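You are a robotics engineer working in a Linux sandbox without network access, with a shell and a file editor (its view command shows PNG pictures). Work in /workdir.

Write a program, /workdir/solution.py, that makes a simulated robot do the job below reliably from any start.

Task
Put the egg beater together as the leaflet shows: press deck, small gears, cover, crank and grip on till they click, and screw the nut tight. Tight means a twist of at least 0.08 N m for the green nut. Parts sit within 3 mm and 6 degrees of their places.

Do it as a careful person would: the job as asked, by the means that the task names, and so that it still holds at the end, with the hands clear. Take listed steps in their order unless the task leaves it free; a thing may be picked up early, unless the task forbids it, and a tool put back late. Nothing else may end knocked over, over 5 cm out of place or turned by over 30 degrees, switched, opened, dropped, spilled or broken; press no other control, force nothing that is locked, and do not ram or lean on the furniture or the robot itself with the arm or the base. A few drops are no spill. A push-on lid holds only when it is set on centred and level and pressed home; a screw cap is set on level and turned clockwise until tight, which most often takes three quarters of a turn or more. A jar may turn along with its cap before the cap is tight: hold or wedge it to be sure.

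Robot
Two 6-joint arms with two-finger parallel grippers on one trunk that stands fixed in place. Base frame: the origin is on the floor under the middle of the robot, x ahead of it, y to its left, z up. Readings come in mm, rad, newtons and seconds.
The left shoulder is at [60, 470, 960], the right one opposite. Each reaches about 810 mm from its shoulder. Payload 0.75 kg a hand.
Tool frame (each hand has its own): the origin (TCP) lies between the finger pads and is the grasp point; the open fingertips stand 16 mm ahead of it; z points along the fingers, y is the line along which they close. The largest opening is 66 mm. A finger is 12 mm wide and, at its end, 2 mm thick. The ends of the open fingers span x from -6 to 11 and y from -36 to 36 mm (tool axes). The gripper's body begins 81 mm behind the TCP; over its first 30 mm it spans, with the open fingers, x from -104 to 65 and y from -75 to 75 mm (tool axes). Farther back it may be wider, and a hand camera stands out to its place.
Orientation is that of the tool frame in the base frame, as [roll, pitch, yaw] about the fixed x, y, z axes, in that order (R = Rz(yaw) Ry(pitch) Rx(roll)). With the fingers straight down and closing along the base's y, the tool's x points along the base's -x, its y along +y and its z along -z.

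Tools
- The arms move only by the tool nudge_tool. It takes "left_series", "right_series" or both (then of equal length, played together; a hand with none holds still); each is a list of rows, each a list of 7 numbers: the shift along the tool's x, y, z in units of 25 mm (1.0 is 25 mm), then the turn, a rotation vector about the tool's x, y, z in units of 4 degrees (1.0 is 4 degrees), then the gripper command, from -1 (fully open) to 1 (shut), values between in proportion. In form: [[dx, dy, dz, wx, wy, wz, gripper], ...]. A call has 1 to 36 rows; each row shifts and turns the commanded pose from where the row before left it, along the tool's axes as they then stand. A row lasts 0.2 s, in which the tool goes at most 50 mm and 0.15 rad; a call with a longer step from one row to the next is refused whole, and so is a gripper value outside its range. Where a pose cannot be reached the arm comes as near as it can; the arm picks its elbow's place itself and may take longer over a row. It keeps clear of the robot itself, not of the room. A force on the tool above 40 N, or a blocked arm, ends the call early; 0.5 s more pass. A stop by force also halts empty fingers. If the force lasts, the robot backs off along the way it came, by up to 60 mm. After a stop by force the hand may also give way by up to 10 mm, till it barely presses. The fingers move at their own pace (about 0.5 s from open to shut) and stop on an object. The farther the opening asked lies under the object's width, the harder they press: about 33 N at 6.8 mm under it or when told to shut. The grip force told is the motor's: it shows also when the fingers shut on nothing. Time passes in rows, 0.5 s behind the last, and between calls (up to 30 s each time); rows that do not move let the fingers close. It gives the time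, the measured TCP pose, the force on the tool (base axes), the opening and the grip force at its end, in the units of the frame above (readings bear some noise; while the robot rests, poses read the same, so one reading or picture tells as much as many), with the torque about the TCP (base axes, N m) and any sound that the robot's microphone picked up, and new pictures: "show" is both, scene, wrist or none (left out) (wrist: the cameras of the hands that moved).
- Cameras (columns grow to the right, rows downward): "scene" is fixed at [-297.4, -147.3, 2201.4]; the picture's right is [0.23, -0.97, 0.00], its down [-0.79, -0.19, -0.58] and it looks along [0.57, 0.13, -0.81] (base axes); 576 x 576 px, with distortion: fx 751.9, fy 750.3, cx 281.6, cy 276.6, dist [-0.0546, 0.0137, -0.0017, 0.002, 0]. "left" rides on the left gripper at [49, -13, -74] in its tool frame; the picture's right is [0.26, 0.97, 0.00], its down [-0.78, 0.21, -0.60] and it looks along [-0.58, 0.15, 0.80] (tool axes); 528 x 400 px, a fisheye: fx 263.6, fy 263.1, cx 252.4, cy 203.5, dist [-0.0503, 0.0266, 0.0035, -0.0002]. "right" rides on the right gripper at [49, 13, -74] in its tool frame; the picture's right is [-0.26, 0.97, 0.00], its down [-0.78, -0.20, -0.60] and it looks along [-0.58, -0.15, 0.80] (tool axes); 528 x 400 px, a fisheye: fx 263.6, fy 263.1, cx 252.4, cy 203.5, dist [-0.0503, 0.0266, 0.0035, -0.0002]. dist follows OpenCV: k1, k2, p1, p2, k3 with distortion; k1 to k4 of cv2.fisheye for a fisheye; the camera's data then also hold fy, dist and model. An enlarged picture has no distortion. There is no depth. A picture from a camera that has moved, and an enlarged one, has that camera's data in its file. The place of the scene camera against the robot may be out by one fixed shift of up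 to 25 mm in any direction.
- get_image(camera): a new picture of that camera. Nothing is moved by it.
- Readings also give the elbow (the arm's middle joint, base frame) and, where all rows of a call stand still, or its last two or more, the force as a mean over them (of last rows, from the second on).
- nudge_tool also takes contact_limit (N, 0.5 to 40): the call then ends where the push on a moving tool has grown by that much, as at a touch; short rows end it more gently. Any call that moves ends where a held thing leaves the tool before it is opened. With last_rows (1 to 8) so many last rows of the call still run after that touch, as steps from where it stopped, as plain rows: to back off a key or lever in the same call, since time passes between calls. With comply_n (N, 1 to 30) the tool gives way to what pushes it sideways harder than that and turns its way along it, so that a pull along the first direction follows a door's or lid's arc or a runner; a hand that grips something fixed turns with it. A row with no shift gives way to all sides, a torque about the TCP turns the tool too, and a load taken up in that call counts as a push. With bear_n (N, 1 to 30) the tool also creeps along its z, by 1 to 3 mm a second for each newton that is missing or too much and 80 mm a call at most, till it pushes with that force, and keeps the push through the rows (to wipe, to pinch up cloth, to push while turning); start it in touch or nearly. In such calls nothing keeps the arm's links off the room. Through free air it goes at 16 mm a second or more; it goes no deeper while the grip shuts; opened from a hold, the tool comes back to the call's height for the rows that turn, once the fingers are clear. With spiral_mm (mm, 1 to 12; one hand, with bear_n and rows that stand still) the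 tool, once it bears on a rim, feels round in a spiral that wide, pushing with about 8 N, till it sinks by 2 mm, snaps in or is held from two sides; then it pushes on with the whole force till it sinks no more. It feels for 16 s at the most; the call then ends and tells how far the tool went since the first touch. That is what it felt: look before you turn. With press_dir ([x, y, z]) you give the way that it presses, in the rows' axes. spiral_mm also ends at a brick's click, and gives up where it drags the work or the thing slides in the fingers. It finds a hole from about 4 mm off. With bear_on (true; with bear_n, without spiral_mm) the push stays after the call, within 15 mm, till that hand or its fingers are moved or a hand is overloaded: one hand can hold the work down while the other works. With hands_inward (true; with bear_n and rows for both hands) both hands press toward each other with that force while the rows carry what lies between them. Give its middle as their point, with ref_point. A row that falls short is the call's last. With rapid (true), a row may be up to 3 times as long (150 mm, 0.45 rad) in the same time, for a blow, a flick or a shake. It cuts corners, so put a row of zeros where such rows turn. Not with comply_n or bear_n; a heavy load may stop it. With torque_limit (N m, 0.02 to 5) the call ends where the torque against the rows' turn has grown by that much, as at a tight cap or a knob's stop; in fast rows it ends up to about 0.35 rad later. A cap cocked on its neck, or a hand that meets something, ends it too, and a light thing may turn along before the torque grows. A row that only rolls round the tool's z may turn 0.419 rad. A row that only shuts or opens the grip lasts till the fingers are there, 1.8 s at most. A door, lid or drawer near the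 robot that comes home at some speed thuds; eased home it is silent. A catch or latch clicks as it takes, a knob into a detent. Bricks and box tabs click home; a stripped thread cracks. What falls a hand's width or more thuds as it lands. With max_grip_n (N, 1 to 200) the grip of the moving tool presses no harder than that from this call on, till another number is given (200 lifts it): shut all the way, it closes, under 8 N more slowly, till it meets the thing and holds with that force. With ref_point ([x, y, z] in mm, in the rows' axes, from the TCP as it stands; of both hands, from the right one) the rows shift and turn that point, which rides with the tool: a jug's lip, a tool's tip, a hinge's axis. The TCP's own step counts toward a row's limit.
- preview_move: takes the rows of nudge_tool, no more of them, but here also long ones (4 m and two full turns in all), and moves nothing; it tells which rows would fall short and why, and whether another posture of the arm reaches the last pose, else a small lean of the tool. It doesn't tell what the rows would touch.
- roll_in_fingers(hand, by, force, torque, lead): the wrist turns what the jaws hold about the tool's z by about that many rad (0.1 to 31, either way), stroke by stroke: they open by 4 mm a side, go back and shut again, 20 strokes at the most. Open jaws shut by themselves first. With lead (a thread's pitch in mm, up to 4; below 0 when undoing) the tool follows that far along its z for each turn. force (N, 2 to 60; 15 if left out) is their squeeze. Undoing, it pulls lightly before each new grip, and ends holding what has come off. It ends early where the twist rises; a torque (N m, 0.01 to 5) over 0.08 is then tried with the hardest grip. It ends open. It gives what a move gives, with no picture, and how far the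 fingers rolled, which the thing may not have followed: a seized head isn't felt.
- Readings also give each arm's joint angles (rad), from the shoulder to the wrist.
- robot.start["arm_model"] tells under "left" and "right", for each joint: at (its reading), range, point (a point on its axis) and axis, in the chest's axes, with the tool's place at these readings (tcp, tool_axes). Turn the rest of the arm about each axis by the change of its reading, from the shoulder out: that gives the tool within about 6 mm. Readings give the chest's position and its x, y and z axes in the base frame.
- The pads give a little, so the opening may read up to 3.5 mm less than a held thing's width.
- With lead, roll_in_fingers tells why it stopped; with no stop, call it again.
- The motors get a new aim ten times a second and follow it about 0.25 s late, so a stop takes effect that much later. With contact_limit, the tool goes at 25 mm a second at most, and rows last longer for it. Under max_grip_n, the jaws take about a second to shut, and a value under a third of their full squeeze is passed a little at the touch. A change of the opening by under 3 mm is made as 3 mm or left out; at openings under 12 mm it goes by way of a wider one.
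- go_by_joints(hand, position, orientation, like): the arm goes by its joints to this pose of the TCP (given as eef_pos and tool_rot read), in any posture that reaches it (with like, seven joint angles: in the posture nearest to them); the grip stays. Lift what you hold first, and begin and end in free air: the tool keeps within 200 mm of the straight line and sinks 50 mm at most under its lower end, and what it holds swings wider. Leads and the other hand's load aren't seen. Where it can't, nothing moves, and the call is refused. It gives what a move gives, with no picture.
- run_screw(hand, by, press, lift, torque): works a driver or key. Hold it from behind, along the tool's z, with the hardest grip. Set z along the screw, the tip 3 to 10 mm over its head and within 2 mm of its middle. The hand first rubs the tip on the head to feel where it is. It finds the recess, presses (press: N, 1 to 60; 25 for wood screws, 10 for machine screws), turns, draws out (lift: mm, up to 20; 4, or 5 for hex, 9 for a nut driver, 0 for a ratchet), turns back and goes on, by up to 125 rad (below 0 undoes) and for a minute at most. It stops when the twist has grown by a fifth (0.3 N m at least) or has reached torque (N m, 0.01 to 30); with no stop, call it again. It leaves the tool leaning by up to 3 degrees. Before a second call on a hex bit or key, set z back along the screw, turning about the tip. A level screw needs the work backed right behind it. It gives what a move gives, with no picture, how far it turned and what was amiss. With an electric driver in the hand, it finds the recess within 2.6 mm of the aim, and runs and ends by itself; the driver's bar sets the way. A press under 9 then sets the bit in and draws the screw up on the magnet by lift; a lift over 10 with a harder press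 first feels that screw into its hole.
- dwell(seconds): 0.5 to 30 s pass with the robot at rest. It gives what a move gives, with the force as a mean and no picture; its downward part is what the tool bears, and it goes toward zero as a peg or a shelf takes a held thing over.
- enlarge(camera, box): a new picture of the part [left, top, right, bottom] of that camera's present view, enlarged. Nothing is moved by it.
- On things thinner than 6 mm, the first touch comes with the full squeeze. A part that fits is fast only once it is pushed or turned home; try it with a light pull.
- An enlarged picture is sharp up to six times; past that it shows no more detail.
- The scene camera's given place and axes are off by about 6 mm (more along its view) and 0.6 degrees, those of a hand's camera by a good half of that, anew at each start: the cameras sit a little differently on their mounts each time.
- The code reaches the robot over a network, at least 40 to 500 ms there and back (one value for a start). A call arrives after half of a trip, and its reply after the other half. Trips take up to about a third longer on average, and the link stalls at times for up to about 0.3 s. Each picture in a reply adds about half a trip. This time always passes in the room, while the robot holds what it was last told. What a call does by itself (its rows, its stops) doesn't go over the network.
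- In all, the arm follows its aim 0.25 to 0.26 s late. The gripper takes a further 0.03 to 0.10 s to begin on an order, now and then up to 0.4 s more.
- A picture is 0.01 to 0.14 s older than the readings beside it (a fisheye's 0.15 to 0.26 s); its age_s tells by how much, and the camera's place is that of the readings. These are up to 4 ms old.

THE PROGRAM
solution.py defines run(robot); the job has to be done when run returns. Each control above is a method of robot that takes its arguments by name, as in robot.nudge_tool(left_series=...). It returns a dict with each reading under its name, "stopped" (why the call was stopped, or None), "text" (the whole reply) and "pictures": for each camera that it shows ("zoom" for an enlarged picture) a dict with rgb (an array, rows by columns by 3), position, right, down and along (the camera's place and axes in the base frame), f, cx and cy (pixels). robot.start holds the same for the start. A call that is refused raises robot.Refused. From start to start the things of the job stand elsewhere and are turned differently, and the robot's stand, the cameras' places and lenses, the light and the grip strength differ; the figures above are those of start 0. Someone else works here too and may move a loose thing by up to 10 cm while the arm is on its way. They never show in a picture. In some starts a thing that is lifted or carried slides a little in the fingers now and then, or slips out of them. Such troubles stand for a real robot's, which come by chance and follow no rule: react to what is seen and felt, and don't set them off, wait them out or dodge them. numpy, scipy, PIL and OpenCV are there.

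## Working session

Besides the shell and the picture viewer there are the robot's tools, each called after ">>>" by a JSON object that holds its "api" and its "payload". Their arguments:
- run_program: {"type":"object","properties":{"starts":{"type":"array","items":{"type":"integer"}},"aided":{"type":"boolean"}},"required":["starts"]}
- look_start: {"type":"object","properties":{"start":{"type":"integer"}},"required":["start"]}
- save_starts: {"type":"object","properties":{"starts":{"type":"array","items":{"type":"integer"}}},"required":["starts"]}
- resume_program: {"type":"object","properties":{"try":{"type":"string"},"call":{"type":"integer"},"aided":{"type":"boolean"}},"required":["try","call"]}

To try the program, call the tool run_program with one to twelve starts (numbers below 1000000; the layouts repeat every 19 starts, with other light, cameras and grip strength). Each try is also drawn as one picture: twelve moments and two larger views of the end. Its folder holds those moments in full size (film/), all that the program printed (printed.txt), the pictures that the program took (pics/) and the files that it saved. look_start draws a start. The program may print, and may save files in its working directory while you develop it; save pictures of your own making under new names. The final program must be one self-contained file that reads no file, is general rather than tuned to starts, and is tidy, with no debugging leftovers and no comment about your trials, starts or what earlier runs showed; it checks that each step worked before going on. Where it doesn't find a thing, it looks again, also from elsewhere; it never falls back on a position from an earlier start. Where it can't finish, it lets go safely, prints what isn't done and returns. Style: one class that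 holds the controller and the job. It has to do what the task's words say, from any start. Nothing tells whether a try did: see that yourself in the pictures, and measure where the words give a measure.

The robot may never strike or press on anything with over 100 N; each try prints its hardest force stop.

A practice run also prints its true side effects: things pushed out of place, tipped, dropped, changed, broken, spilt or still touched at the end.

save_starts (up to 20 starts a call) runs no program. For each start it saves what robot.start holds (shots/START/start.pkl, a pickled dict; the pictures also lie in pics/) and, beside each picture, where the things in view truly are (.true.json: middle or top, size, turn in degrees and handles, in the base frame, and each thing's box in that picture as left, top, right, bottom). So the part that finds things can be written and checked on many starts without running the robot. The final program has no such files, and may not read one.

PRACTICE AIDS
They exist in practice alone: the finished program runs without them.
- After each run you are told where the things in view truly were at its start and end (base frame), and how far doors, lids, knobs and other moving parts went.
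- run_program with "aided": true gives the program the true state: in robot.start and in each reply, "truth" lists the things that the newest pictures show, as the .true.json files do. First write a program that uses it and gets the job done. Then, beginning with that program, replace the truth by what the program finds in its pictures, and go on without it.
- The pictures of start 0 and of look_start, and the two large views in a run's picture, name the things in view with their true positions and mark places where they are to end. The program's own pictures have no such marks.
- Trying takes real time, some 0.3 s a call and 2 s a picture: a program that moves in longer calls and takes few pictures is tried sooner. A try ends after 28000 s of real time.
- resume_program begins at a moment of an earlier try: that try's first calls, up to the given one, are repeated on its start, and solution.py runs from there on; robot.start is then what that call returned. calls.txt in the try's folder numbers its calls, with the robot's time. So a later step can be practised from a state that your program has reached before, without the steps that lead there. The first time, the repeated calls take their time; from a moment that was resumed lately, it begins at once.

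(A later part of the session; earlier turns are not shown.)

```bash
cd /workdir; ls; wc -l src/*.py tools/*.py
```

```text
exp.py
pics
runs
shots
solution.py
src
start0
tools
v
   143 src/a_head.py
   315 src/a_shapes.py
   237 src/b_arm.py
    91 src/b_plan.py
   136 src/c_cal.py
   124 src/e_hand.py
    29 tools/ana1.py
    53 tools/ana2.py
    29 tools/ana3.py
    36 tools/base.py
    11 tools/dev.py
    69 tools/devjob.py
    31 tools/fing.py
    57 tools/geo.py
  1046 tools/job.py
    27 tools/lay.py
    24 tools/meas.py
    13 tools/mont.py
    28 tools/prof.py
    15 tools/t1.py
    10 tools/t2.py
    13 tools/tab.py
    15 tools/tri.py
  2552 total
```

```bash
cd /workdir; cat src/a_head.py src/a_shapes.py
```

```text
"""Assemble the egg beater: whisks, deck, drive gear, small gears, cover, crank, grip and nut.

Lengths are mm and angles rad. The arms calibrate themselves on the worktop's grain; all poses
are then true ones, as the hand cameras see them.
"""
from types import SimpleNamespace as Record

import cv2
import numpy as np
from scipy.spatial import cKDTree
from scipy.spatial.transform import Rotation

HANDS = ("left", "right")
OTHER = {"left": "right", "right": "left"}
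MOVING = [0, 1, 3, 4, 5, 6]
TOP = 900.0
UP = np.array([0.0, 0.0, 1.0])
DEG = np.pi / 180


def turn(vector):
    """The rotation matrix of a rotation vector."""
    return cv2.Rodrigues(np.asarray(vector, float))[0]


def turn_of(matrix):
    """The rotation vector of a rotation matrix."""
    return Rotation.from_matrix(matrix).as_rotvec()


def unit(v):
    return v / np.maximum(np.linalg.norm(v, axis=-1, keepdims=True), 1e-12)


def square_up(matrix):
    u, _, vt = np.linalg.svd(matrix)
    return u @ vt


def wrap(angle, period=2 * np.pi):
    return (angle + period / 2) % period - period / 2


def among(thing, things):
    return any(thing is other for other in things)


def heading(angle):
    return np.array([np.cos(angle), np.sin(angle), 0.0])


def bearing(v):
    return np.arctan2(v[1], v[0])


def leaning(lean, azimuth, roll=0.0):
    """Tool axes with the fingers leaning from straight down toward the azimuth."""
    z = np.sin(lean) * heading(azimuth) - np.cos(lean) * UP
    y = heading(azimuth + np.pi / 2)
    return np.c_[np.cross(y, z), y, z] @ turn([0, 0, roll])


def to_pixels(view, local):
    """Pixels of points that are given in a camera's own axes."""
    x, y, z = local[..., 0], local[..., 1], local[..., 2]
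    if view.dist is None:
        scale = 1 / np.maximum(z, 1e-3)
    else:
        radius = np.hypot(x, y) + 1e-9
        angle = np.arctan2(radius, z)
        scale = angle * np.polyval([*view.dist[::-1], 1], angle ** 2) / radius
    return np.stack([x * scale, y * scale], -1) * view.focal + view.centre


def to_rays(view, pixels):
    """Unit rays through pixels, in the camera's own axes."""
    flat = (np.asarray(pixels, float) - view.centre) / view.focal
    if view.dist is None:
        return unit(np.concatenate([flat, np.ones_like(flat[..., :1])], -1))
    radius = np.linalg.norm(flat, axis=-1, keepdims=True) + 1e-9
    angle = radius
    for _ in range(10):
        angle = radius / np.polyval([*view.dist[::-1], 1], angle ** 2)
    return np.concatenate([flat / radius * np.sin(angle), np.cos(angle)], -1)


def project(view, points):
    return to_pixels(view, (np.asarray(points, float) - view.place) @ view.axes)


def on_level(view, pixels, height):
    """Where the rays through pixels meet a level plane."""
    rays = to_rays(view, pixels) @ view.axes.T
    return view.place + rays * ((height - view.place[2]) / rays[..., 2:])


def sample(image, pixels, outside=0):
    pixels = pixels.astype(np.float32)
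    return cv2.remap(image, pixels[..., 0], pixels[..., 1], cv2.INTER_LINEAR,
                     borderMode=cv2.BORDER_CONSTANT, borderValue=(outside,) * 4)


def blur(image, sigma):
    return cv2.GaussianBlur(image, (0, 0), sigma)


def widen(mask, size):
    return cv2.dilate(mask.astype(np.uint8), np.ones((size, size), np.uint8)) > 0


# The part of the worktop that is mapped, one cell to the millimetre.
GRID = np.stack([*np.mgrid[180:720, -620:460], np.full((540, 1080), TOP)], -1).astype(float)

# Spreads of an arm's errors: joint zeros, sag, base shift, camera shift, camera turn, base tilt.
ERROR_SPREAD = np.r_[[4 * DEG] * 6, [0.3 * DEG] * 3, [6.0] * 3, [4.0] * 3, [0.4 * DEG] * 5]

# Poses from which the worktop is surveyed: the TCP, then lean, azimuth and roll in degrees.
SURVEY = {
    "left": [(300, 260, 1120, -5, -10, 0), (330, 210, 1110, 20, -60, -35), (340, 70, 1110, 5, -20, 0),
             (420, 60, 1085, 42, -55, 0), (400, 170, 1090, 35, -25, 25), (330, 150, 1120, 12, -90, -30)],
    "right": [(300, -340, 1110, -5, 0, 0), (360, -400, 1090, 22, 20, 40), (300, -130, 1110, 0, 0, 0),
              (380, -250, 1100, 20, 0, -10), (430, -110, 1070, 42, 50, 0), (420, -260, 1050, 40, 60, 25),
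              (350, -90, 1100, 18, 85, 25)],
}
PARK = {"left": np.array([250.0, 330.0, 1170.0]), "right": np.array([270.0, -370.0, 1150.0])}

# Reading less command of each joint while it turns backward and forward.
PLAY = np.array([[0.15, 2.1, 0.9, 0.22, 0.4, 0.22], [-0.15, 0.0, -0.05, -0.22, -0.15, -0.22]]) * DEG
# Turns of the joints that are too small to matter, and the joints' stiffness in N mm a rad.
STILL = np.array([0.015, 0.04, 0.03, 0.08, 0.04, 0.1]) * DEG
STIFFNESS = np.array([43.0, 190.0, 160.0, 10.0, 37.0, 10.0]) * 1000
# How far the wrist may be from the shoulder.
REACH = 596.0

# How high above its foot each part is held, and its width there.
GRASPS = {kind: Record(height=height, width=width) for kind, height, width in (
    ("whisk", 82, 6), ("deck", 32, 10), ("drive", 19, 20), ("gear", 9.7, 14), ("cover", 25.7, 32),
    ("crank", 2.5, 28), ("grip", 4, 18), ("nut", 2.5, 26))}


class Trouble(Exception):
    """A step cannot be finished."""



def circle(x, y, radius, z):
    """The corners of a level circle; the radius may be a function of the angle."""
    angles = np.linspace(0, 2 * np.pi, 193)
    radii = radius(angles) if callable(radius) else radius
    return np.c_[x + radii * np.cos(angles), y + radii * np.sin(angles), z + 0 * angles]


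def teeth(count):
    """The edges of a gear's teeth."""
    pitch = 0.625 * count
    tooth = np.array([[pitch - 1.55, -1.15, 8], [pitch + 1.25, -0.42, 8], [pitch + 1.25, 0.42, 8],
                      [pitch - 1.55, 1.15, 8]])
    edges = [tooth, (tooth - 8 * UP)[1:3], [tooth[1], tooth[1] - 8 * UP], [tooth[2], tooth[2] - 8 * UP]]
    return [edge @ turn([0, 0, 2 * np.pi * k / count]) for k in range(count) for edge in edges]


def shape(lathes, edges=(), blocks=(), bulk=(), period=0.0):
    """A part's form, with its origin in the middle of its foot.

    lathes: (x, [(radius, z), ...]), turned solids that show edges and hide things.
    edges: further edges, each as a chain of corners.
    blocks: (x, radius, low z, high z), further cylinders that hide things.
    bulk: further such cylinders, which are only in the hands' way.
    period: the turn after which the part looks the same; 0 if it is round.
    """
    edges, blocks, cones = list(edges), list(blocks), []
    for x, profile in lathes:
        edges += [circle(x, 0, radius, z) for radius, z in profile]
        for (r0, z0), (r1, z1) in zip(profile, profile[1:]):
            if z1 > z0:
                cones.append((x, r0, z0, r1, z1))
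                blocks.append((x, min(r0, r1), z0, z1))
    points, tangents = map(np.concatenate, zip(*[along(edge) for edge in edges]))
    return Record(points=points, tangents=tangents, cones=cones, blocks=blocks,
                  bulk=blocks + list(bulk), period=period)


def along(corners, gap=0.5):
    """Evenly spaced points on a chain of corners, and its direction there."""
    corners = np.asarray(corners, float)
    steps = np.diff(corners, axis=0)
    ends = np.cumsum(np.linalg.norm(steps, axis=1))
    count = max(1, round(ends[-1] / gap))
    at = (np.arange(count) + 0.5) * ends[-1] / count
    piece = np.searchsorted(ends, at)
    tangents = unit(steps[piece])
    return corners[piece + 1] - tangents * (ends[piece] - at)[:, None], tangents


def flutes(angles):
    return 12.75 + 0.45 * np.cos(12 * angles)


SIDES = (-30.0, 30.0)
SHAPES = {
    "jar": shape([(x, [(7.5, 4.3), (7.5, 7.3), (2, 7.3), (2, 21), (1.3, 23)]) for x in SIDES],
                 [circle(0, 0, radius, z) for radius, z in ((64, 0), (64, 4), (64, 92), (61, 92))],
                 bulk=[(0, 64, 0, 92)], period=np.pi),
    "rack": shape([], [[(-60, -26, 14), (60, -26, 14), (60, 26, 14), (-60, 26, 14), (-60, -26, 14)]],
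                  bulk=[(x, 29, 0, 14) for x in (-42, -14, 14, 42)] + [(x, 3, 0, 30) for x in (-38, 38)],
                  period=np.pi),
    "whisk": shape([(0, [(6.5, 0), (6.5, 16), (3, 20.3), (3, 104.3), (1.1, 108)])],
                   bulk=[(0, 25, 12, 62), (0, 12, 62, 75)]),
    "deck": shape([(0, [(60, 0), (60, 7.2), (66, 7.2), (66, 12)]),
                   (0, [(5, 12), (5, 57), (4, 58), (3, 58), (3, 68.6), (1.8, 70)])],
                  [circle(x, 0, 3.65, 12) for x in SIDES] + [circle(0, 0, 43.5, 18.5), circle(0, 0, 46.5, 17.5)],
                  bulk=[(0, 46.5, 12, 18.5)], period=np.pi),
    "drive": shape([(0, [(10, 8), (10, 33.5), (9.3, 34.2), (8, 34.2), (8, 45.2), (7.2, 46)])],
                   [circle(0, 0, 5.3, 46), *teeth(32)], [(0, 19.5, 0, 8)], [(0, 21, 0, 8)], np.pi / 16),
    "gear": shape([(0, [(7, 8), (7, 18)])], [circle(0, 0, 3.15, 18), *teeth(16)],
                  [(0, 9.5, 0, 8)], [(0, 11, 0, 8)], np.pi / 8),
    "cover": shape([(0, [(51, 0), (51, 23), (50, 24), (16, 24), (16, 32), (15, 33)])],
                   [circle(0, 0, 10.6, 33)]),
    "crank": shape([(0, [(14.1, 0), (14.1, 12)]), (50, [(3, 8.2), (3, 24.2), (2.1, 25.5)])],
                   [circle(0, 0, 8.2, 12)] + [[(14, y, z), (58, y, z)] for y in (-7, 7) for z in (0.5, 7.7)],
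                   [(x, 6.9, 0, 7.6) for x in range(13, 55, 5)], [(53, 9.5, 0, 8)], 2 * np.pi),
    "grip": shape([(0, [(9.15, 0), (9.15, 20.5), (10.55, 24.5), (9.3, 28.5)])], bulk=[(0, 10.6, 21, 29)]),
    "nut": shape([], [circle(0, 0, flutes, 0.8), circle(0, 0, flutes, 13), circle(0, 0, 10, 16)]
                 + [[13.2 * heading(k * np.pi / 6) + z * UP for z in (1, 13)] for k in range(12)],
                 [(0, 12.2, 0, 13), (0, 10, 13, 16)], [(0, 13.2, 0, 14)], np.pi / 6),
}


def part(kind, place, axes=np.eye(3)):
    return Record(kind=kind, place=np.array(place, float), axes=np.array(axes, float))


def outline(thing, eye, stride):
    """Points along a part's edges as seen from the eye, and their tangents."""
    model = SHAPES[thing.kind]
    eye = (eye - thing.place) @ thing.axes
    pieces = [(model.points, model.tangents)]
    for x, r0, z0, r1, z1 in model.cones:
        toward = eye - [x, 0, z0]
        cosine = (r0 + (r1 - r0) / (z1 - z0) * toward[2]) / np.hypot(*toward[:2])
        for side in (-1, 1) * (abs(cosine) < 0.9).item():
            out = heading(bearing(toward) + side * np.arccos(cosine))
            pieces.append(along([[x, 0, z0] + r0 * out, [x, 0, z1] + r1 * out]))
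    points, tangents = (np.concatenate(piece)[::stride] for piece in zip(*pieces))
    return thing.place + points @ thing.axes.T, tangents @ thing.axes.T


def hidden_by(thing, points, eye):
    """Which points a part hides from the eye."""
    start = (points - thing.place) @ thing.axes
    ray = (eye - points) @ thing.axes + 1e-9
    hidden = np.zeros(len(points), bool)
    for x, radius, low, high in SHAPES[thing.kind].blocks:
        ends = (np.array([[low + 0.03], [high - 0.03]]) - start[:, 2]) / ray[:, 2]
        first, last = np.maximum(ends.min(0), 0), np.minimum(ends.max(0), 1)
        flat = start[:, :2] - [x, 0]
        nearest = np.clip(-(flat * ray[:, :2]).sum(1) / (ray[:, :2] ** 2).sum(1), first, last)
        hidden |= (first < last) & (np.linalg.norm(flat + nearest[:, None] * ray[:, :2], axis=1)
                                    < radius - 0.05)
    return hidden


def distance_to(thing, points):
    """How far points are from a part; below 0 inside it."""
    local = (points - thing.place) @ thing.axes
    gaps = []
    for x, radius, low, high in SHAPES[thing.kind].bulk:
        aside = np.hypot(local[:, 0] - x, local[:, 1]) - radius
        over = np.maximum(low - local[:, 2], local[:, 2] - high)
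        gaps.append(np.where(np.minimum(aside, over) > 0, np.hypot(aside, over), np.maximum(aside, over)))
    return np.min(gaps, axis=0)


# The fingertip's lower corner, and one finger as half-spaces a x + b y + c z <= d with y from its
# inner face outward, both in the tool's axes.
TIP = np.array([8.5, 0.0, 15.5])
FINGER = np.array([[0, -1, 0, 0.5], [0, 0, 1, 17], [0, 0, -1, 52], [0, 1, 0.45, 10.7],
                   [1, 0, 0.28, 14], [-1, 0, 0.36, 10.5]])


def box(*sides, gap=12):
    """Points that fill a box."""
    return np.stack(np.meshgrid(*[np.linspace(low, high, 2 + int((high - low) / gap))
                                  for low, high in sides]), -1).reshape(-1, 3)


FINGER_POINTS = np.concatenate([
    box((-3.5 - 0.36 * back, 8.5 + 0.3 * back), (0, min(2.3 + 0.43 * back, 27)), (15.5 - back,) * 2,
        gap=4 + back / 8) for back in (0, 3, 6, 10, 14, 19, 24, 30, 37, 45, 53, 62, 75)])
BODY_POINTS = np.concatenate([box((40, 64), (-24, 24), (-90, -69)), box((-112, -55), (-24, 24), (-134, -95), gap=20),
                              box((-30, 28), (-72, 72), (-110, -70), gap=20),
                              box((-30, 30), (-30, 30), (-230, -130), gap=31)])


def hand_points(opening):
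    """Points that stand for a hand, in the tool's axes."""
    finger = FINGER_POINTS + [0, opening / 2, 0]
    return np.concatenate([finger, finger * [1, -1, 1], BODY_POINTS])


def part_points(thing):
    """Points that stand for a part."""
    rims = [circle(x, 0, radius, z)[::8] for x, radius, *levels in SHAPES[thing.kind].bulk for z in levels]
    return thing.place + np.concatenate(rims) @ thing.axes.T


def hidden_by_fingers(hand, points, eye):
    """Which points the fingers of a hand, given as (TCP, axes, opening), hide from the eye."""
    tcp, axes, opening = hand
    hidden = np.zeros(len(points), bool)
    for side in (-1, 1):
        mirror = np.array([1, side, 1])
        start = (points - tcp) @ axes * mirror - [0, opening / 2, 0]
        ray = (eye - points) @ axes * mirror
        room, rate = FINGER[:, 3] - start @ FINGER[:, :3].T, ray @ FINGER[:, :3].T + 1e-12
        first = np.where(rate < 0, room / rate, 0).max(1)
        last = np.where(rate > 0, room / rate, 1).min(1)
        hidden |= np.maximum(first, 0) < np.minimum(last, 1)
    return hidden


def contrast(view, sigma):
    """The picture's colour gradients, by columns and by rows."""
    cache = vars(view).setdefault("gradients", {})
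    if sigma not in cache:
        smooth = blur(np.sqrt(view.rgb.astype(np.float32) + 8), sigma)
        grey = smooth.mean(2, keepdims=True)
        smooth = grey + 1.6 * (smooth - grey)
        cache[sigma] = [cv2.Sobel(smooth, cv2.CV_32F, *order, scale=sigma / 8)
                        for order in ((1, 0), (0, 1))]
    return cache[sigma]


def edge_strength(view, pixels, normals, sigma):
    """How plainly an edge with these normals runs through these pixels, from 0 to 1."""
    by_x, by_y = (sample(image, pixels) for image in contrast(view, sigma))
    nx, ny = normals[:, None, :1], normals[:, None, 1:]
    across = ((by_x * nx + by_y * ny) ** 2).sum(2)
    along = ((by_y * nx - by_x * ny) ** 2).sum(2)
    strength = np.sqrt(np.maximum(across - 3 * along, 0))
    return strength / (strength + 0.35)


def visible_edges(view, thing, scene):
    """The edge points of a part that the view shows, with their pixels and normals."""
    scale = view.focal[0] / np.linalg.norm(thing.place - view.place)
    points, tangents = outline(thing, view.place, max(1, round(9 / scale)))
    pixels = project(view, points)
    seen = ((pixels > 4) & (pixels < np.array(view.rgb.shape[1::-1]) - 5)).all(1)
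    seen &= (points - view.place) @ view.axes[:, 2] > 10
    for other in scene:
        seen[seen] = ~hidden_by(other, points[seen], view.place)
    for hand in view.hands:
        seen[seen] = ~hidden_by_fingers(hand, points[seen], view.place)
    ahead = unit(project(view, points + 0.01 * tangents) - pixels)
    return points[seen], pixels[seen], (ahead[:, ::-1] * [1, -1])[seen]


def pixel_slopes(view, points):
    """How the pixels of points move with the points."""
    pixels = project(view, points)
    return np.stack([project(view, points + 0.01 * axis) - pixels for axis in np.eye(3)], -1) / 0.01


def displace(thing, shift, spin, pivot):
    rotation = turn(spin)
    thing.place = pivot + rotation @ (thing.place - pivot) + shift
    thing.axes = rotation @ thing.axes


def search(views, things, scene, reach, spins=(UP * 0,)):
    """Shift parts together, within the reach along x, y and z, and turn them to where most edges show."""
    step = max(0.4, max(reach) / 10)
    shifts = np.stack(np.meshgrid(*[np.arange(-int(r / step), int(r / step) + 1) * step
                                    for r in reach]), -1).reshape(-1, 3)
    scores = np.zeros((len(spins), len(shifts)))
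    pivot = things[0].place
    for score, spin in zip(scores, spins):
        for thing in things:
            displace(thing, 0, spin, pivot)
        for view in views:
            for thing in things:
                points, pixels, normals = visible_edges(view, thing, scene)
                if len(points):
                    few = slice(None, None, 1 + len(points) // 200)
                    moved = pixels[few, None] + shifts @ pixel_slopes(view, points[few]).transpose(0, 2, 1)
                    scale = view.focal[0] / np.linalg.norm(thing.place - view.place)
                    sigma = int(np.clip(0.45 * step * scale + 0.5, 1, 4))
                    score += (edge_strength(view, moved, normals[few], sigma) - 0.15).sum(0) * few.step
        for thing in things:
            displace(thing, 0, -spin, pivot)
    spin, shift = np.unravel_index(scores.argmax(), scores.shape)
    for thing in things:
        displace(thing, shifts[shift], spins[spin], pivot)


def yaws(span, step):
    """Turns about the vertical, spread over the span."""
    count = max(1, round(span / step))
    return (np.arange(count) - count // 2)[:, None] * span / count * UP


def fit(views, groups, scene, widths=(0.8, 0.5, 0.3, 0.2, 0.12, 0.12), slack=3.0):
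    """Move groups of parts, and all views but the first a little, until the edges lie on those seen.

    A group is (parts, pivot, spreads of the shift and the turn in base axes). For each group and
    view, the number of edge points found and the number sought are returned.
    """
    loose = slack * np.array([0.25] * 3 + [0.05 * DEG] * 3)
    spreads = np.concatenate([group[2] for group in groups] + [0 * loose] + [loose] * (len(views) - 1))
    total = np.zeros(len(spreads))
    found = np.zeros((len(groups), len(views), 2))
    for width in widths:
        normal, pull = np.eye(len(total)), -total
        found[:] = 0
        for v, view in enumerate(views):
            for g, (things, pivot, _) in enumerate(groups):
                for thing in things:
                    points, pixels, normals = visible_edges(view, thing, scene)
                    if not len(points):
                        continue
                    slopes = np.einsum("na,nai->ni", normals, pixel_slopes(view, points))
                    scale = np.linalg.norm(slopes, axis=1).mean()
                    offsets, weights = nearest_edges(view, pixels, normals, max(width * scale, 1.0))
                    found[g, v] += (weights > 0.2).sum(), len(points)
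                    rows = np.zeros((len(points), len(total)))
                    rows[:, 6 * g:6 * g + 6] = np.c_[slopes, np.cross(points - pivot, slopes)]
                    at = 6 * (len(groups) + v)
                    rows[:, at:at + 6] = -np.c_[slopes, np.cross(points - view.place, slopes)]
                    rows *= spreads
                    weights = weights / max(width * scale, 1.5) ** 2
                    normal += (rows * weights[:, None]).T @ rows
                    pull = pull + rows.T @ (weights * offsets)
        step = np.linalg.solve(normal, pull)
        total = total + step
        step = (step * spreads).reshape(-1, 6)
        for (things, pivot, _), change in zip(groups, step):
            for thing in things:
                displace(thing, change[:3], change[3:], pivot)
        for view, change in zip(views, step[len(groups):]):
            displace(view, change[:3], change[3:], view.place)
    return found


def nearest_edges(view, pixels, normals, width):
    """For each edge point, the offset in pixels to the edge that it most likely is, and its weight."""
    offsets = np.arange(-int(2.5 * width) - 2, int(2.5 * width) + 3, dtype=float)
    tangents = normals[:, ::-1] * [-1, 1]
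    strength = np.mean([edge_strength(view, (pixels + shift * tangents)[:, None]
                                      + offsets[:, None] * normals[:, None], normals, 1)
                        for shift in (-2.0, 0.0, 2.0)], 0)
    before, middle, after = strength[:, :-2], strength[:, 1:-1], strength[:, 2:]
    peaks = (middle > before) & (middle >= after)
    fine = offsets[1:-1] + peaks * (after - before) / (2 * np.maximum(2 * middle - before - after, 1e-6))
    merit = peaks * middle * np.exp(-0.5 * (fine / width) ** 2)
    best = np.arange(len(pixels)), merit.argmax(1)
    return fine[best], merit[best]
```

```bash
cd /workdir; cat src/b_arm.py src/b_plan.py
```

```text
class EggBeater:
    """The controller of both arms and the job that they do."""

    def __init__(self, robot):
        self.robot = robot
        self.reading = robot.start
        self.sounds = []
        self.things = []
        self.built = []
        self.arms = {hand: self.make_arm(hand) for hand in HANDS}

    # ---- Kinematics ----

    def make_arm(self, hand):
        model = self.reading["arm_model"][hand]
        chest = np.array(self.reading["chest position"])
        points = np.array(model["point"])[MOVING] + chest
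        return Record(zero=np.array(model["at"])[MOVING], limits=np.array(model["range"])[MOVING],
                      points=points, axes=unit(np.array(model["axis"])[MOVING]),
                      tcp=np.array(model["tcp"]) + chest,
                      tool=square_up(np.array(model["tool_axes"]).T), shoulder=points[1],
                      errors=np.zeros(len(ERROR_SPREAD)), play=PLAY.copy(), command=None,
                      grip=-1.0, mount=None, load=None, hold=None)

    def forward(self, hand, joints):
        """The TCP, the tool axes and the Jacobian of the ideal arm."""
        arm = self.arms[hand]
        rotation, shift = np.eye(3), np.zeros(3)
        points, axes = np.empty((6, 3)), np.empty((6, 3))
        for i in range(6):
            points[i], axes[i] = rotation @ arm.points[i] + shift, rotation @ arm.axes[i]
            step = turn(arm.axes[i] * (joints[i] - arm.zero[i]))
            shift = shift + rotation @ (arm.points[i] - step @ arm.points[i])
            rotation = rotation @ step
        tcp = rotation @ arm.tcp + shift
        return tcp, rotation @ arm.tool, np.r_[np.cross(axes, tcp - points).T, axes.T]

    def true_forward(self, hand, joints, errors=None):
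        """As forward, but for the real arm at these joint readings."""
        errors = self.arms[hand].errors if errors is None else errors
        bent = joints + errors[:6]
        bent[[1, 2, 4]] -= errors[6:9] * self.forward(hand, joints)[2][2, [1, 2, 4]] / 300
        tcp, axes, jacobian = self.forward(hand, bent)
        shoulder, tilt = self.arms[hand].shoulder, turn([*errors[18:20], 0])
        return shoulder + errors[9:12] + tilt @ (tcp - shoulder), tilt @ axes, jacobian

    def inverse(self, hand, place, axes, joints, model=None):
        """The joint readings, near the given ones, for a pose; None if it is out of reach."""
        limits = self.arms[hand].limits
        for _ in range(40):
            tcp, tool, jacobian = (model or self.true_forward)(hand, joints)
            miss = np.r_[place - tcp, turn_of(axes @ tool.T)]
            if np.abs(miss * [1, 1, 1, 200, 200, 200]).max() < 0.01:
                inside = (joints > limits[:, 0] + 0.04) & (joints < limits[:, 1] - 0.04)
                return joints if inside.all() else None
            step = np.linalg.lstsq(jacobian, miss, rcond=None)[0]
            joints = joints + step * min(1, 0.3 / np.abs(step).max())
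        return None

    def posture(self, hand, place, axes):
        """The joint readings, roughly, for a pose; None if it is out of reach or awkward."""
        arm = self.arms[hand]
        upper, fore = arm.points[2] - arm.shoulder, arm.points[4] - arm.points[2]
        wrist = place - np.linalg.norm(arm.tcp - arm.points[4]) * axes[:, 2] - arm.shoulder
        a, b, c = np.linalg.norm([upper, fore, wrist], axis=1)
        if not 200 < c < REACH + 3:
            return None
        ahead = unit((upper + fore) * [1, 1, 0])
        first, second = (np.arctan2(link[2], link @ ahead) for link in (upper, fore))
        rise = np.arcsin(wrist[2] / c) + np.arccos((a * a + c * c - b * b) / (2 * a * c))
        bend = np.arccos((c * c - a * a - b * b) / (2 * a * b))
        sense = arm.axes[0, 2]
        joints = np.r_[arm.zero[:3] + [sense * wrap(bearing(wrist) - bearing(ahead)), first - rise,
                                       bend - first + second], 0, 0, 0]
        straight = self.forward(hand, joints)[1]
        joints[3:] = Rotation.from_matrix(straight.T @ axes).as_euler("ZYZ") * [sense, 1, sense]
        joints = joints - arm.errors[:6]
        inside = (joints > arm.limits[:, 0] + 0.1) & (joints < arm.limits[:, 1] - 0.1)
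        return joints if inside.all() and joints[4] > 13 * DEG else None

    def read_pose(self, hand):
        return (np.array(self.reading[hand + "_eef_pos"]),
                Rotation.from_euler("xyz", self.reading[hand + "_tool_rot"]).as_matrix())

    def joints(self, hand):
        """The joint readings, refined by the finer reading of the TCP."""
        coarse = np.array(self.reading[hand + "_joint angles"])[MOVING]
        place, axes = self.read_pose(hand)
        tcp, tool, jacobian = self.forward(hand, coarse)
        weight = np.array([30, 30, 30, 3000, 3000, 3000])
        miss = np.r_[place - tcp, turn_of(axes @ tool.T)] * weight
        system = np.r_[jacobian * weight[:, None], 3000 * np.eye(6)]
        return coarse + np.linalg.lstsq(system, np.r_[miss, np.zeros(6)], rcond=None)[0]

    def pose(self, hand):
        return self.true_forward(hand, self.joints(hand))[:2]

    def azimuth(self, hand, place):
        return bearing(place - self.arms[hand].shoulder)

    def stretch(self, hand, place, axes):
        """How far the wrist is from the shoulder at this pose."""
        return np.linalg.norm(place - 200 * axes[:, 2] - self.arms[hand].shoulder)

    # ---- Motion ----

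    def take(self, reply):
        self.reading = reply
        self.sounds += [line for line in reply["text"].lower().splitlines()
                        if any(word in line for word in ("sound", "click", "crack", "thud"))]
        for hand, arm in self.arms.items():
            if arm.load is not None:
                tcp, tool = self.pose(hand)
                arm.load.place, arm.load.axes = tcp + tool @ arm.hold[0], tool @ arm.hold[1]

    def synchronise(self, hand, rise=20.0):
        """Give the arm, in free air, an absolute command, so that its command is known."""
        place, axes = self.read_pose(hand)
        place = place + rise * UP
        joints = self.inverse(hand, place, axes, self.joints(hand), self.forward)
        if joints is None:
            joints = self.joints(hand)
            place, axes = self.forward(hand, joints)[:2]
        self.take(self.robot.go_by_joints(
            hand=hand, position=place.tolist(), like=self.reading[hand + "_joint angles"],
            orientation=Rotation.from_matrix(axes).as_euler("xyz").tolist()))
        self.arms[hand].command = joints

    def rows(self, hand, commands):
        """The rows that take the arm's command through these joint angles."""
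        arm = self.arms[hand]
        place, axes = self.forward(hand, arm.command)[:2]
        rows = []
        for command in commands:
            goal, goal_axes = self.forward(hand, command)[:2]
            spin = turn_of(axes.T @ goal_axes)
            count = 1 + int(max(np.linalg.norm(goal - place) / 48, np.linalg.norm(spin) / 0.145))
            for _ in range(count):
                shift = axes.T @ (goal - place) / count
                rows.append([*(shift / 25), *(spin / count / (4 * DEG)), arm.grip])
                axes = axes @ turn(spin / count)
            place, arm.command = goal, command
        return [[float(value) for value in row] for row in rows]

    def send(self, hand, commands, rest=0, **options):
        """Play joint commands; False if the robot stopped them."""
        arm = self.arms[hand]
        rows = self.rows(hand, [*commands] + [commands[-1]] * rest)
        for first in range(0, len(rows), 36):
            self.take(self.robot.nudge_tool(**{hand + "_series": rows[first:first + 36]}, **options))
            if self.reading["stopped"]:
                arm.command = self.joints(hand)
                return False
        return True

    def lead(self, hand, path):
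        """Commands that make the joints follow a path in spite of their play."""
        arm = self.arms[hand]
        before = self.joints(hand)
        lag = before - arm.command
        commands = []
        for joints in path:
            change = joints - before
            lag = np.where(np.abs(change) > STILL, np.where(change > 0, arm.play[1], arm.play[0]), lag)
            commands.append(joints - lag)
            before = joints
        return commands

    def learn_play(self, hand, before, goal):
        """Note how each joint lags after a move from these angles toward those."""
        arm = self.arms[hand]
        now = self.joints(hand)
        for i in np.flatnonzero(np.abs(goal - before) > STILL):
            side = int(goal[i] > before[i])
            surprise = np.clip(now[i] - goal[i], -0.5 * DEG, 0.5 * DEG)
            arm.play[side, i] += 0.7 * surprise
            arm.play[1 - side, i] += 0.2 * surprise
        arm.play += 0.05 * (PLAY - arm.play)

    def follow(self, hand, path, rest=0):
        """Take the joints along a path in free air."""
        before = path[-2] if len(path) > 1 else self.joints(hand)
        if not self.send(hand, self.lead(hand, path), rest):
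            raise Trouble(f"the {hand} hand was stopped: {self.reading['stopped']}")
        self.learn_play(hand, before, path[-1])

    def line(self, hand, joints, poses, step):
        """Joint angles from the given ones along straight lines through poses of the true tool."""
        place, axes = self.true_forward(hand, joints)[:2]
        path = []
        for goal, goal_axes in poses:
            spin = turn_of(goal_axes @ axes.T)
            count = 1 + int(max(np.linalg.norm(goal - place), 300 * np.linalg.norm(spin)) / step)
            for share in np.arange(1, count + 1) / count:
                joints = self.inverse(hand, place + (goal - place) * share, turn(spin * share) @ axes, joints)
                if joints is None:
                    raise Trouble(f"the {hand} hand cannot reach {np.round(goal)}")
                path.append(joints)
            place, axes = goal, goal_axes
        return path

    def move(self, hand, *poses, step=12.0, rest=0):
        """Go straight through poses in free air."""
        self.follow(hand, self.line(hand, self.joints(hand), poses, step), rest)

    def swing(self, hand, start, goal):
        """Joint angles between two postures, at a gentle pace."""
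        jacobian = self.forward(hand, (start + goal) / 2)[2]
        change = goal - start
        count = 2 + int(max(np.linalg.norm(jacobian[:3] @ change) / 30, np.abs(change).max() / 0.11))
        shares = np.arange(1, count + 1) / count
        return list(start + np.outer(shares - np.sin(2 * np.pi * shares) / (4 * np.pi), change))

    def miss(self, hand, place, axes, point=np.zeros(3)):
        """How far a point of the tool is from where this pose puts it, and the turn missing."""
        tcp, tool = self.pose(hand)
        return place + axes @ point - tcp - tool @ point, turn_of(axes @ tool.T)

    def settle(self, hand, place, axes, within=0.5, point=np.zeros(3)):
        """Go to a pose close by, and correct until a point of the tool is within so much of its place."""
        for attempt in range(8):
            shift, spin = self.miss(hand, place, axes, point)
            error = max(np.linalg.norm(shift * [1, 1, 0.4]), np.linalg.norm(spin) / (1.5 * DEG))
            if error < within * (1 + 0.1 * attempt):
                break
            self.move(hand, (place, axes))

    def set_grip(self, hand, opening, force=200):
        """Open the fingers to a width, or shut them with opening 0."""
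        arm = self.arms[hand]
        arm.grip = float(np.clip(1 - opening / 33, -1, 1))
        self.send(hand, [arm.command], rest=1, max_grip_n=force)
        return self.opening(hand)

    def opening(self, hand):
        return self.reading[hand + "_grip_width"]

    # ---- Keeping clear ----

    def clearance(self, points, ignore=()):
        """The least distance of points from the worktop and the things on it."""
        gap = points[:, 2].min() - TOP
        low, high = points.min(0) - 140, points.max(0) + 140
        carried = [arm.load for arm in self.arms.values()]
        for thing in self.things:
            if ((low < thing.place) & (thing.place < high)).all() and not among(thing, [*ignore, *carried]):
                gap = min(gap, distance_to(thing, points).min())
        if self.things:
            hob = np.maximum(self.area.back - points[:, 0], points[:, 2] - TOP - 48)
            beyond = points[:, 1] + 0.4 * points[:, 0] - self.area.left
            leaflet = np.maximum(0.6 * (points[:, 2] - TOP - np.minimum(1.4 * beyond, 270)), 200 - points[:, 0])
            gap = min(gap, hob.min(), leaflet.min())
        return gap

    def body(self, hand, pose=None, opening=None, loaded=True):
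        """Points that stand for a hand at a pose, and for what it holds."""
        arm = self.arms[hand]
        place, axes = pose or self.pose(hand)
        points = hand_points(self.opening(hand) if opening is None else opening)
        if loaded and arm.load is not None:
            points = np.r_[points, part_points(part(arm.load.kind, *arm.hold))]
        return place + points @ axes.T

    def raised(self, hand, place, axes, height):
        """Poses from this one up to a height, drawn toward the shoulder as the reach demands."""
        reach = max(REACH, self.stretch(hand, place, axes))
        poses = []
        for z in np.linspace(place[2], height, 2 + int(abs(height - place[2]) / 20))[1:]:
            spot = np.r_[place[:2], z]
            wrist = spot - 200 * axes[:, 2] - self.arms[hand].shoulder
            excess = np.hypot(*wrist[:2]) - np.sqrt(reach ** 2 - wrist[2] ** 2)
            poses.append((spot - max(excess, 0) * heading(bearing(wrist)), axes))
        return poses

    def solve(self, hand, place, axes):
        """The joint readings for a pose; None if it is out of reach."""
        joints = self.posture(hand, place, axes)
        return None if joints is None else self.inverse(hand, place, axes, joints)

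    def route(self, hand, place, axes):
        """The lowest clear way to a pose, as its room and three paths: up, across and down."""
        here, tool = self.pose(hand)
        goal = self.solve(hand, place, axes)
        if goal is None:
            raise Trouble(f"the {hand} hand cannot reach {np.round(place)}")
        other = cKDTree(self.body(OTHER[hand]))
        best = -np.inf, []
        for height in range(int(min(here[2], place[2])), 1230, 25):
            try:
                up, down = ([joints] + (self.line(hand, joints, self.raised(hand, spot, turned, height), 21)
                                        if height > spot[2] else [])
                            for joints, spot, turned in ((self.joints(hand), here, tool), (goal, place, axes)))
            except Trouble:
                continue
            across = self.swing(hand, up[-1], down[-1])
            room = np.inf
            for joints in [up[-1], *across]:
                points = self.body(hand, self.true_forward(hand, joints)[:2])
                room = min(room, self.clearance(points), other.query(points[::3])[0].min() - 20)
                if room < best[0]:
                    break
            if room > best[0] + 1:
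                best = room, [up[1:], across, down[-2::-1]]
            if room > 22:
                break
        return best

    def travel(self, hand, place, axes, rest=0):
        """Go to a pose, over whatever is in the way."""
        room, paths = self.route(hand, place, axes)
        if room < 12 and not self.is_parked(OTHER[hand]):
            self.park(OTHER[hand])
            room, paths = self.route(hand, place, axes)
        if room < 5:
            raise Trouble(f"no clear way for the {hand} hand to {np.round(place)}")
        paths = [path for path in paths if path]
        for path in paths:
            self.follow(hand, path, rest if path is paths[-1] else 0)

    def is_parked(self, hand):
        return np.linalg.norm(self.pose(hand)[0] - PARK[hand]) < 40

    def park(self, hand):
        if not self.is_parked(hand):
            for path in self.route(hand, PARK[hand], leaning(10 * DEG, self.azimuth(hand, PARK[hand])))[1]:
                if path:
                    self.follow(hand, path)
```

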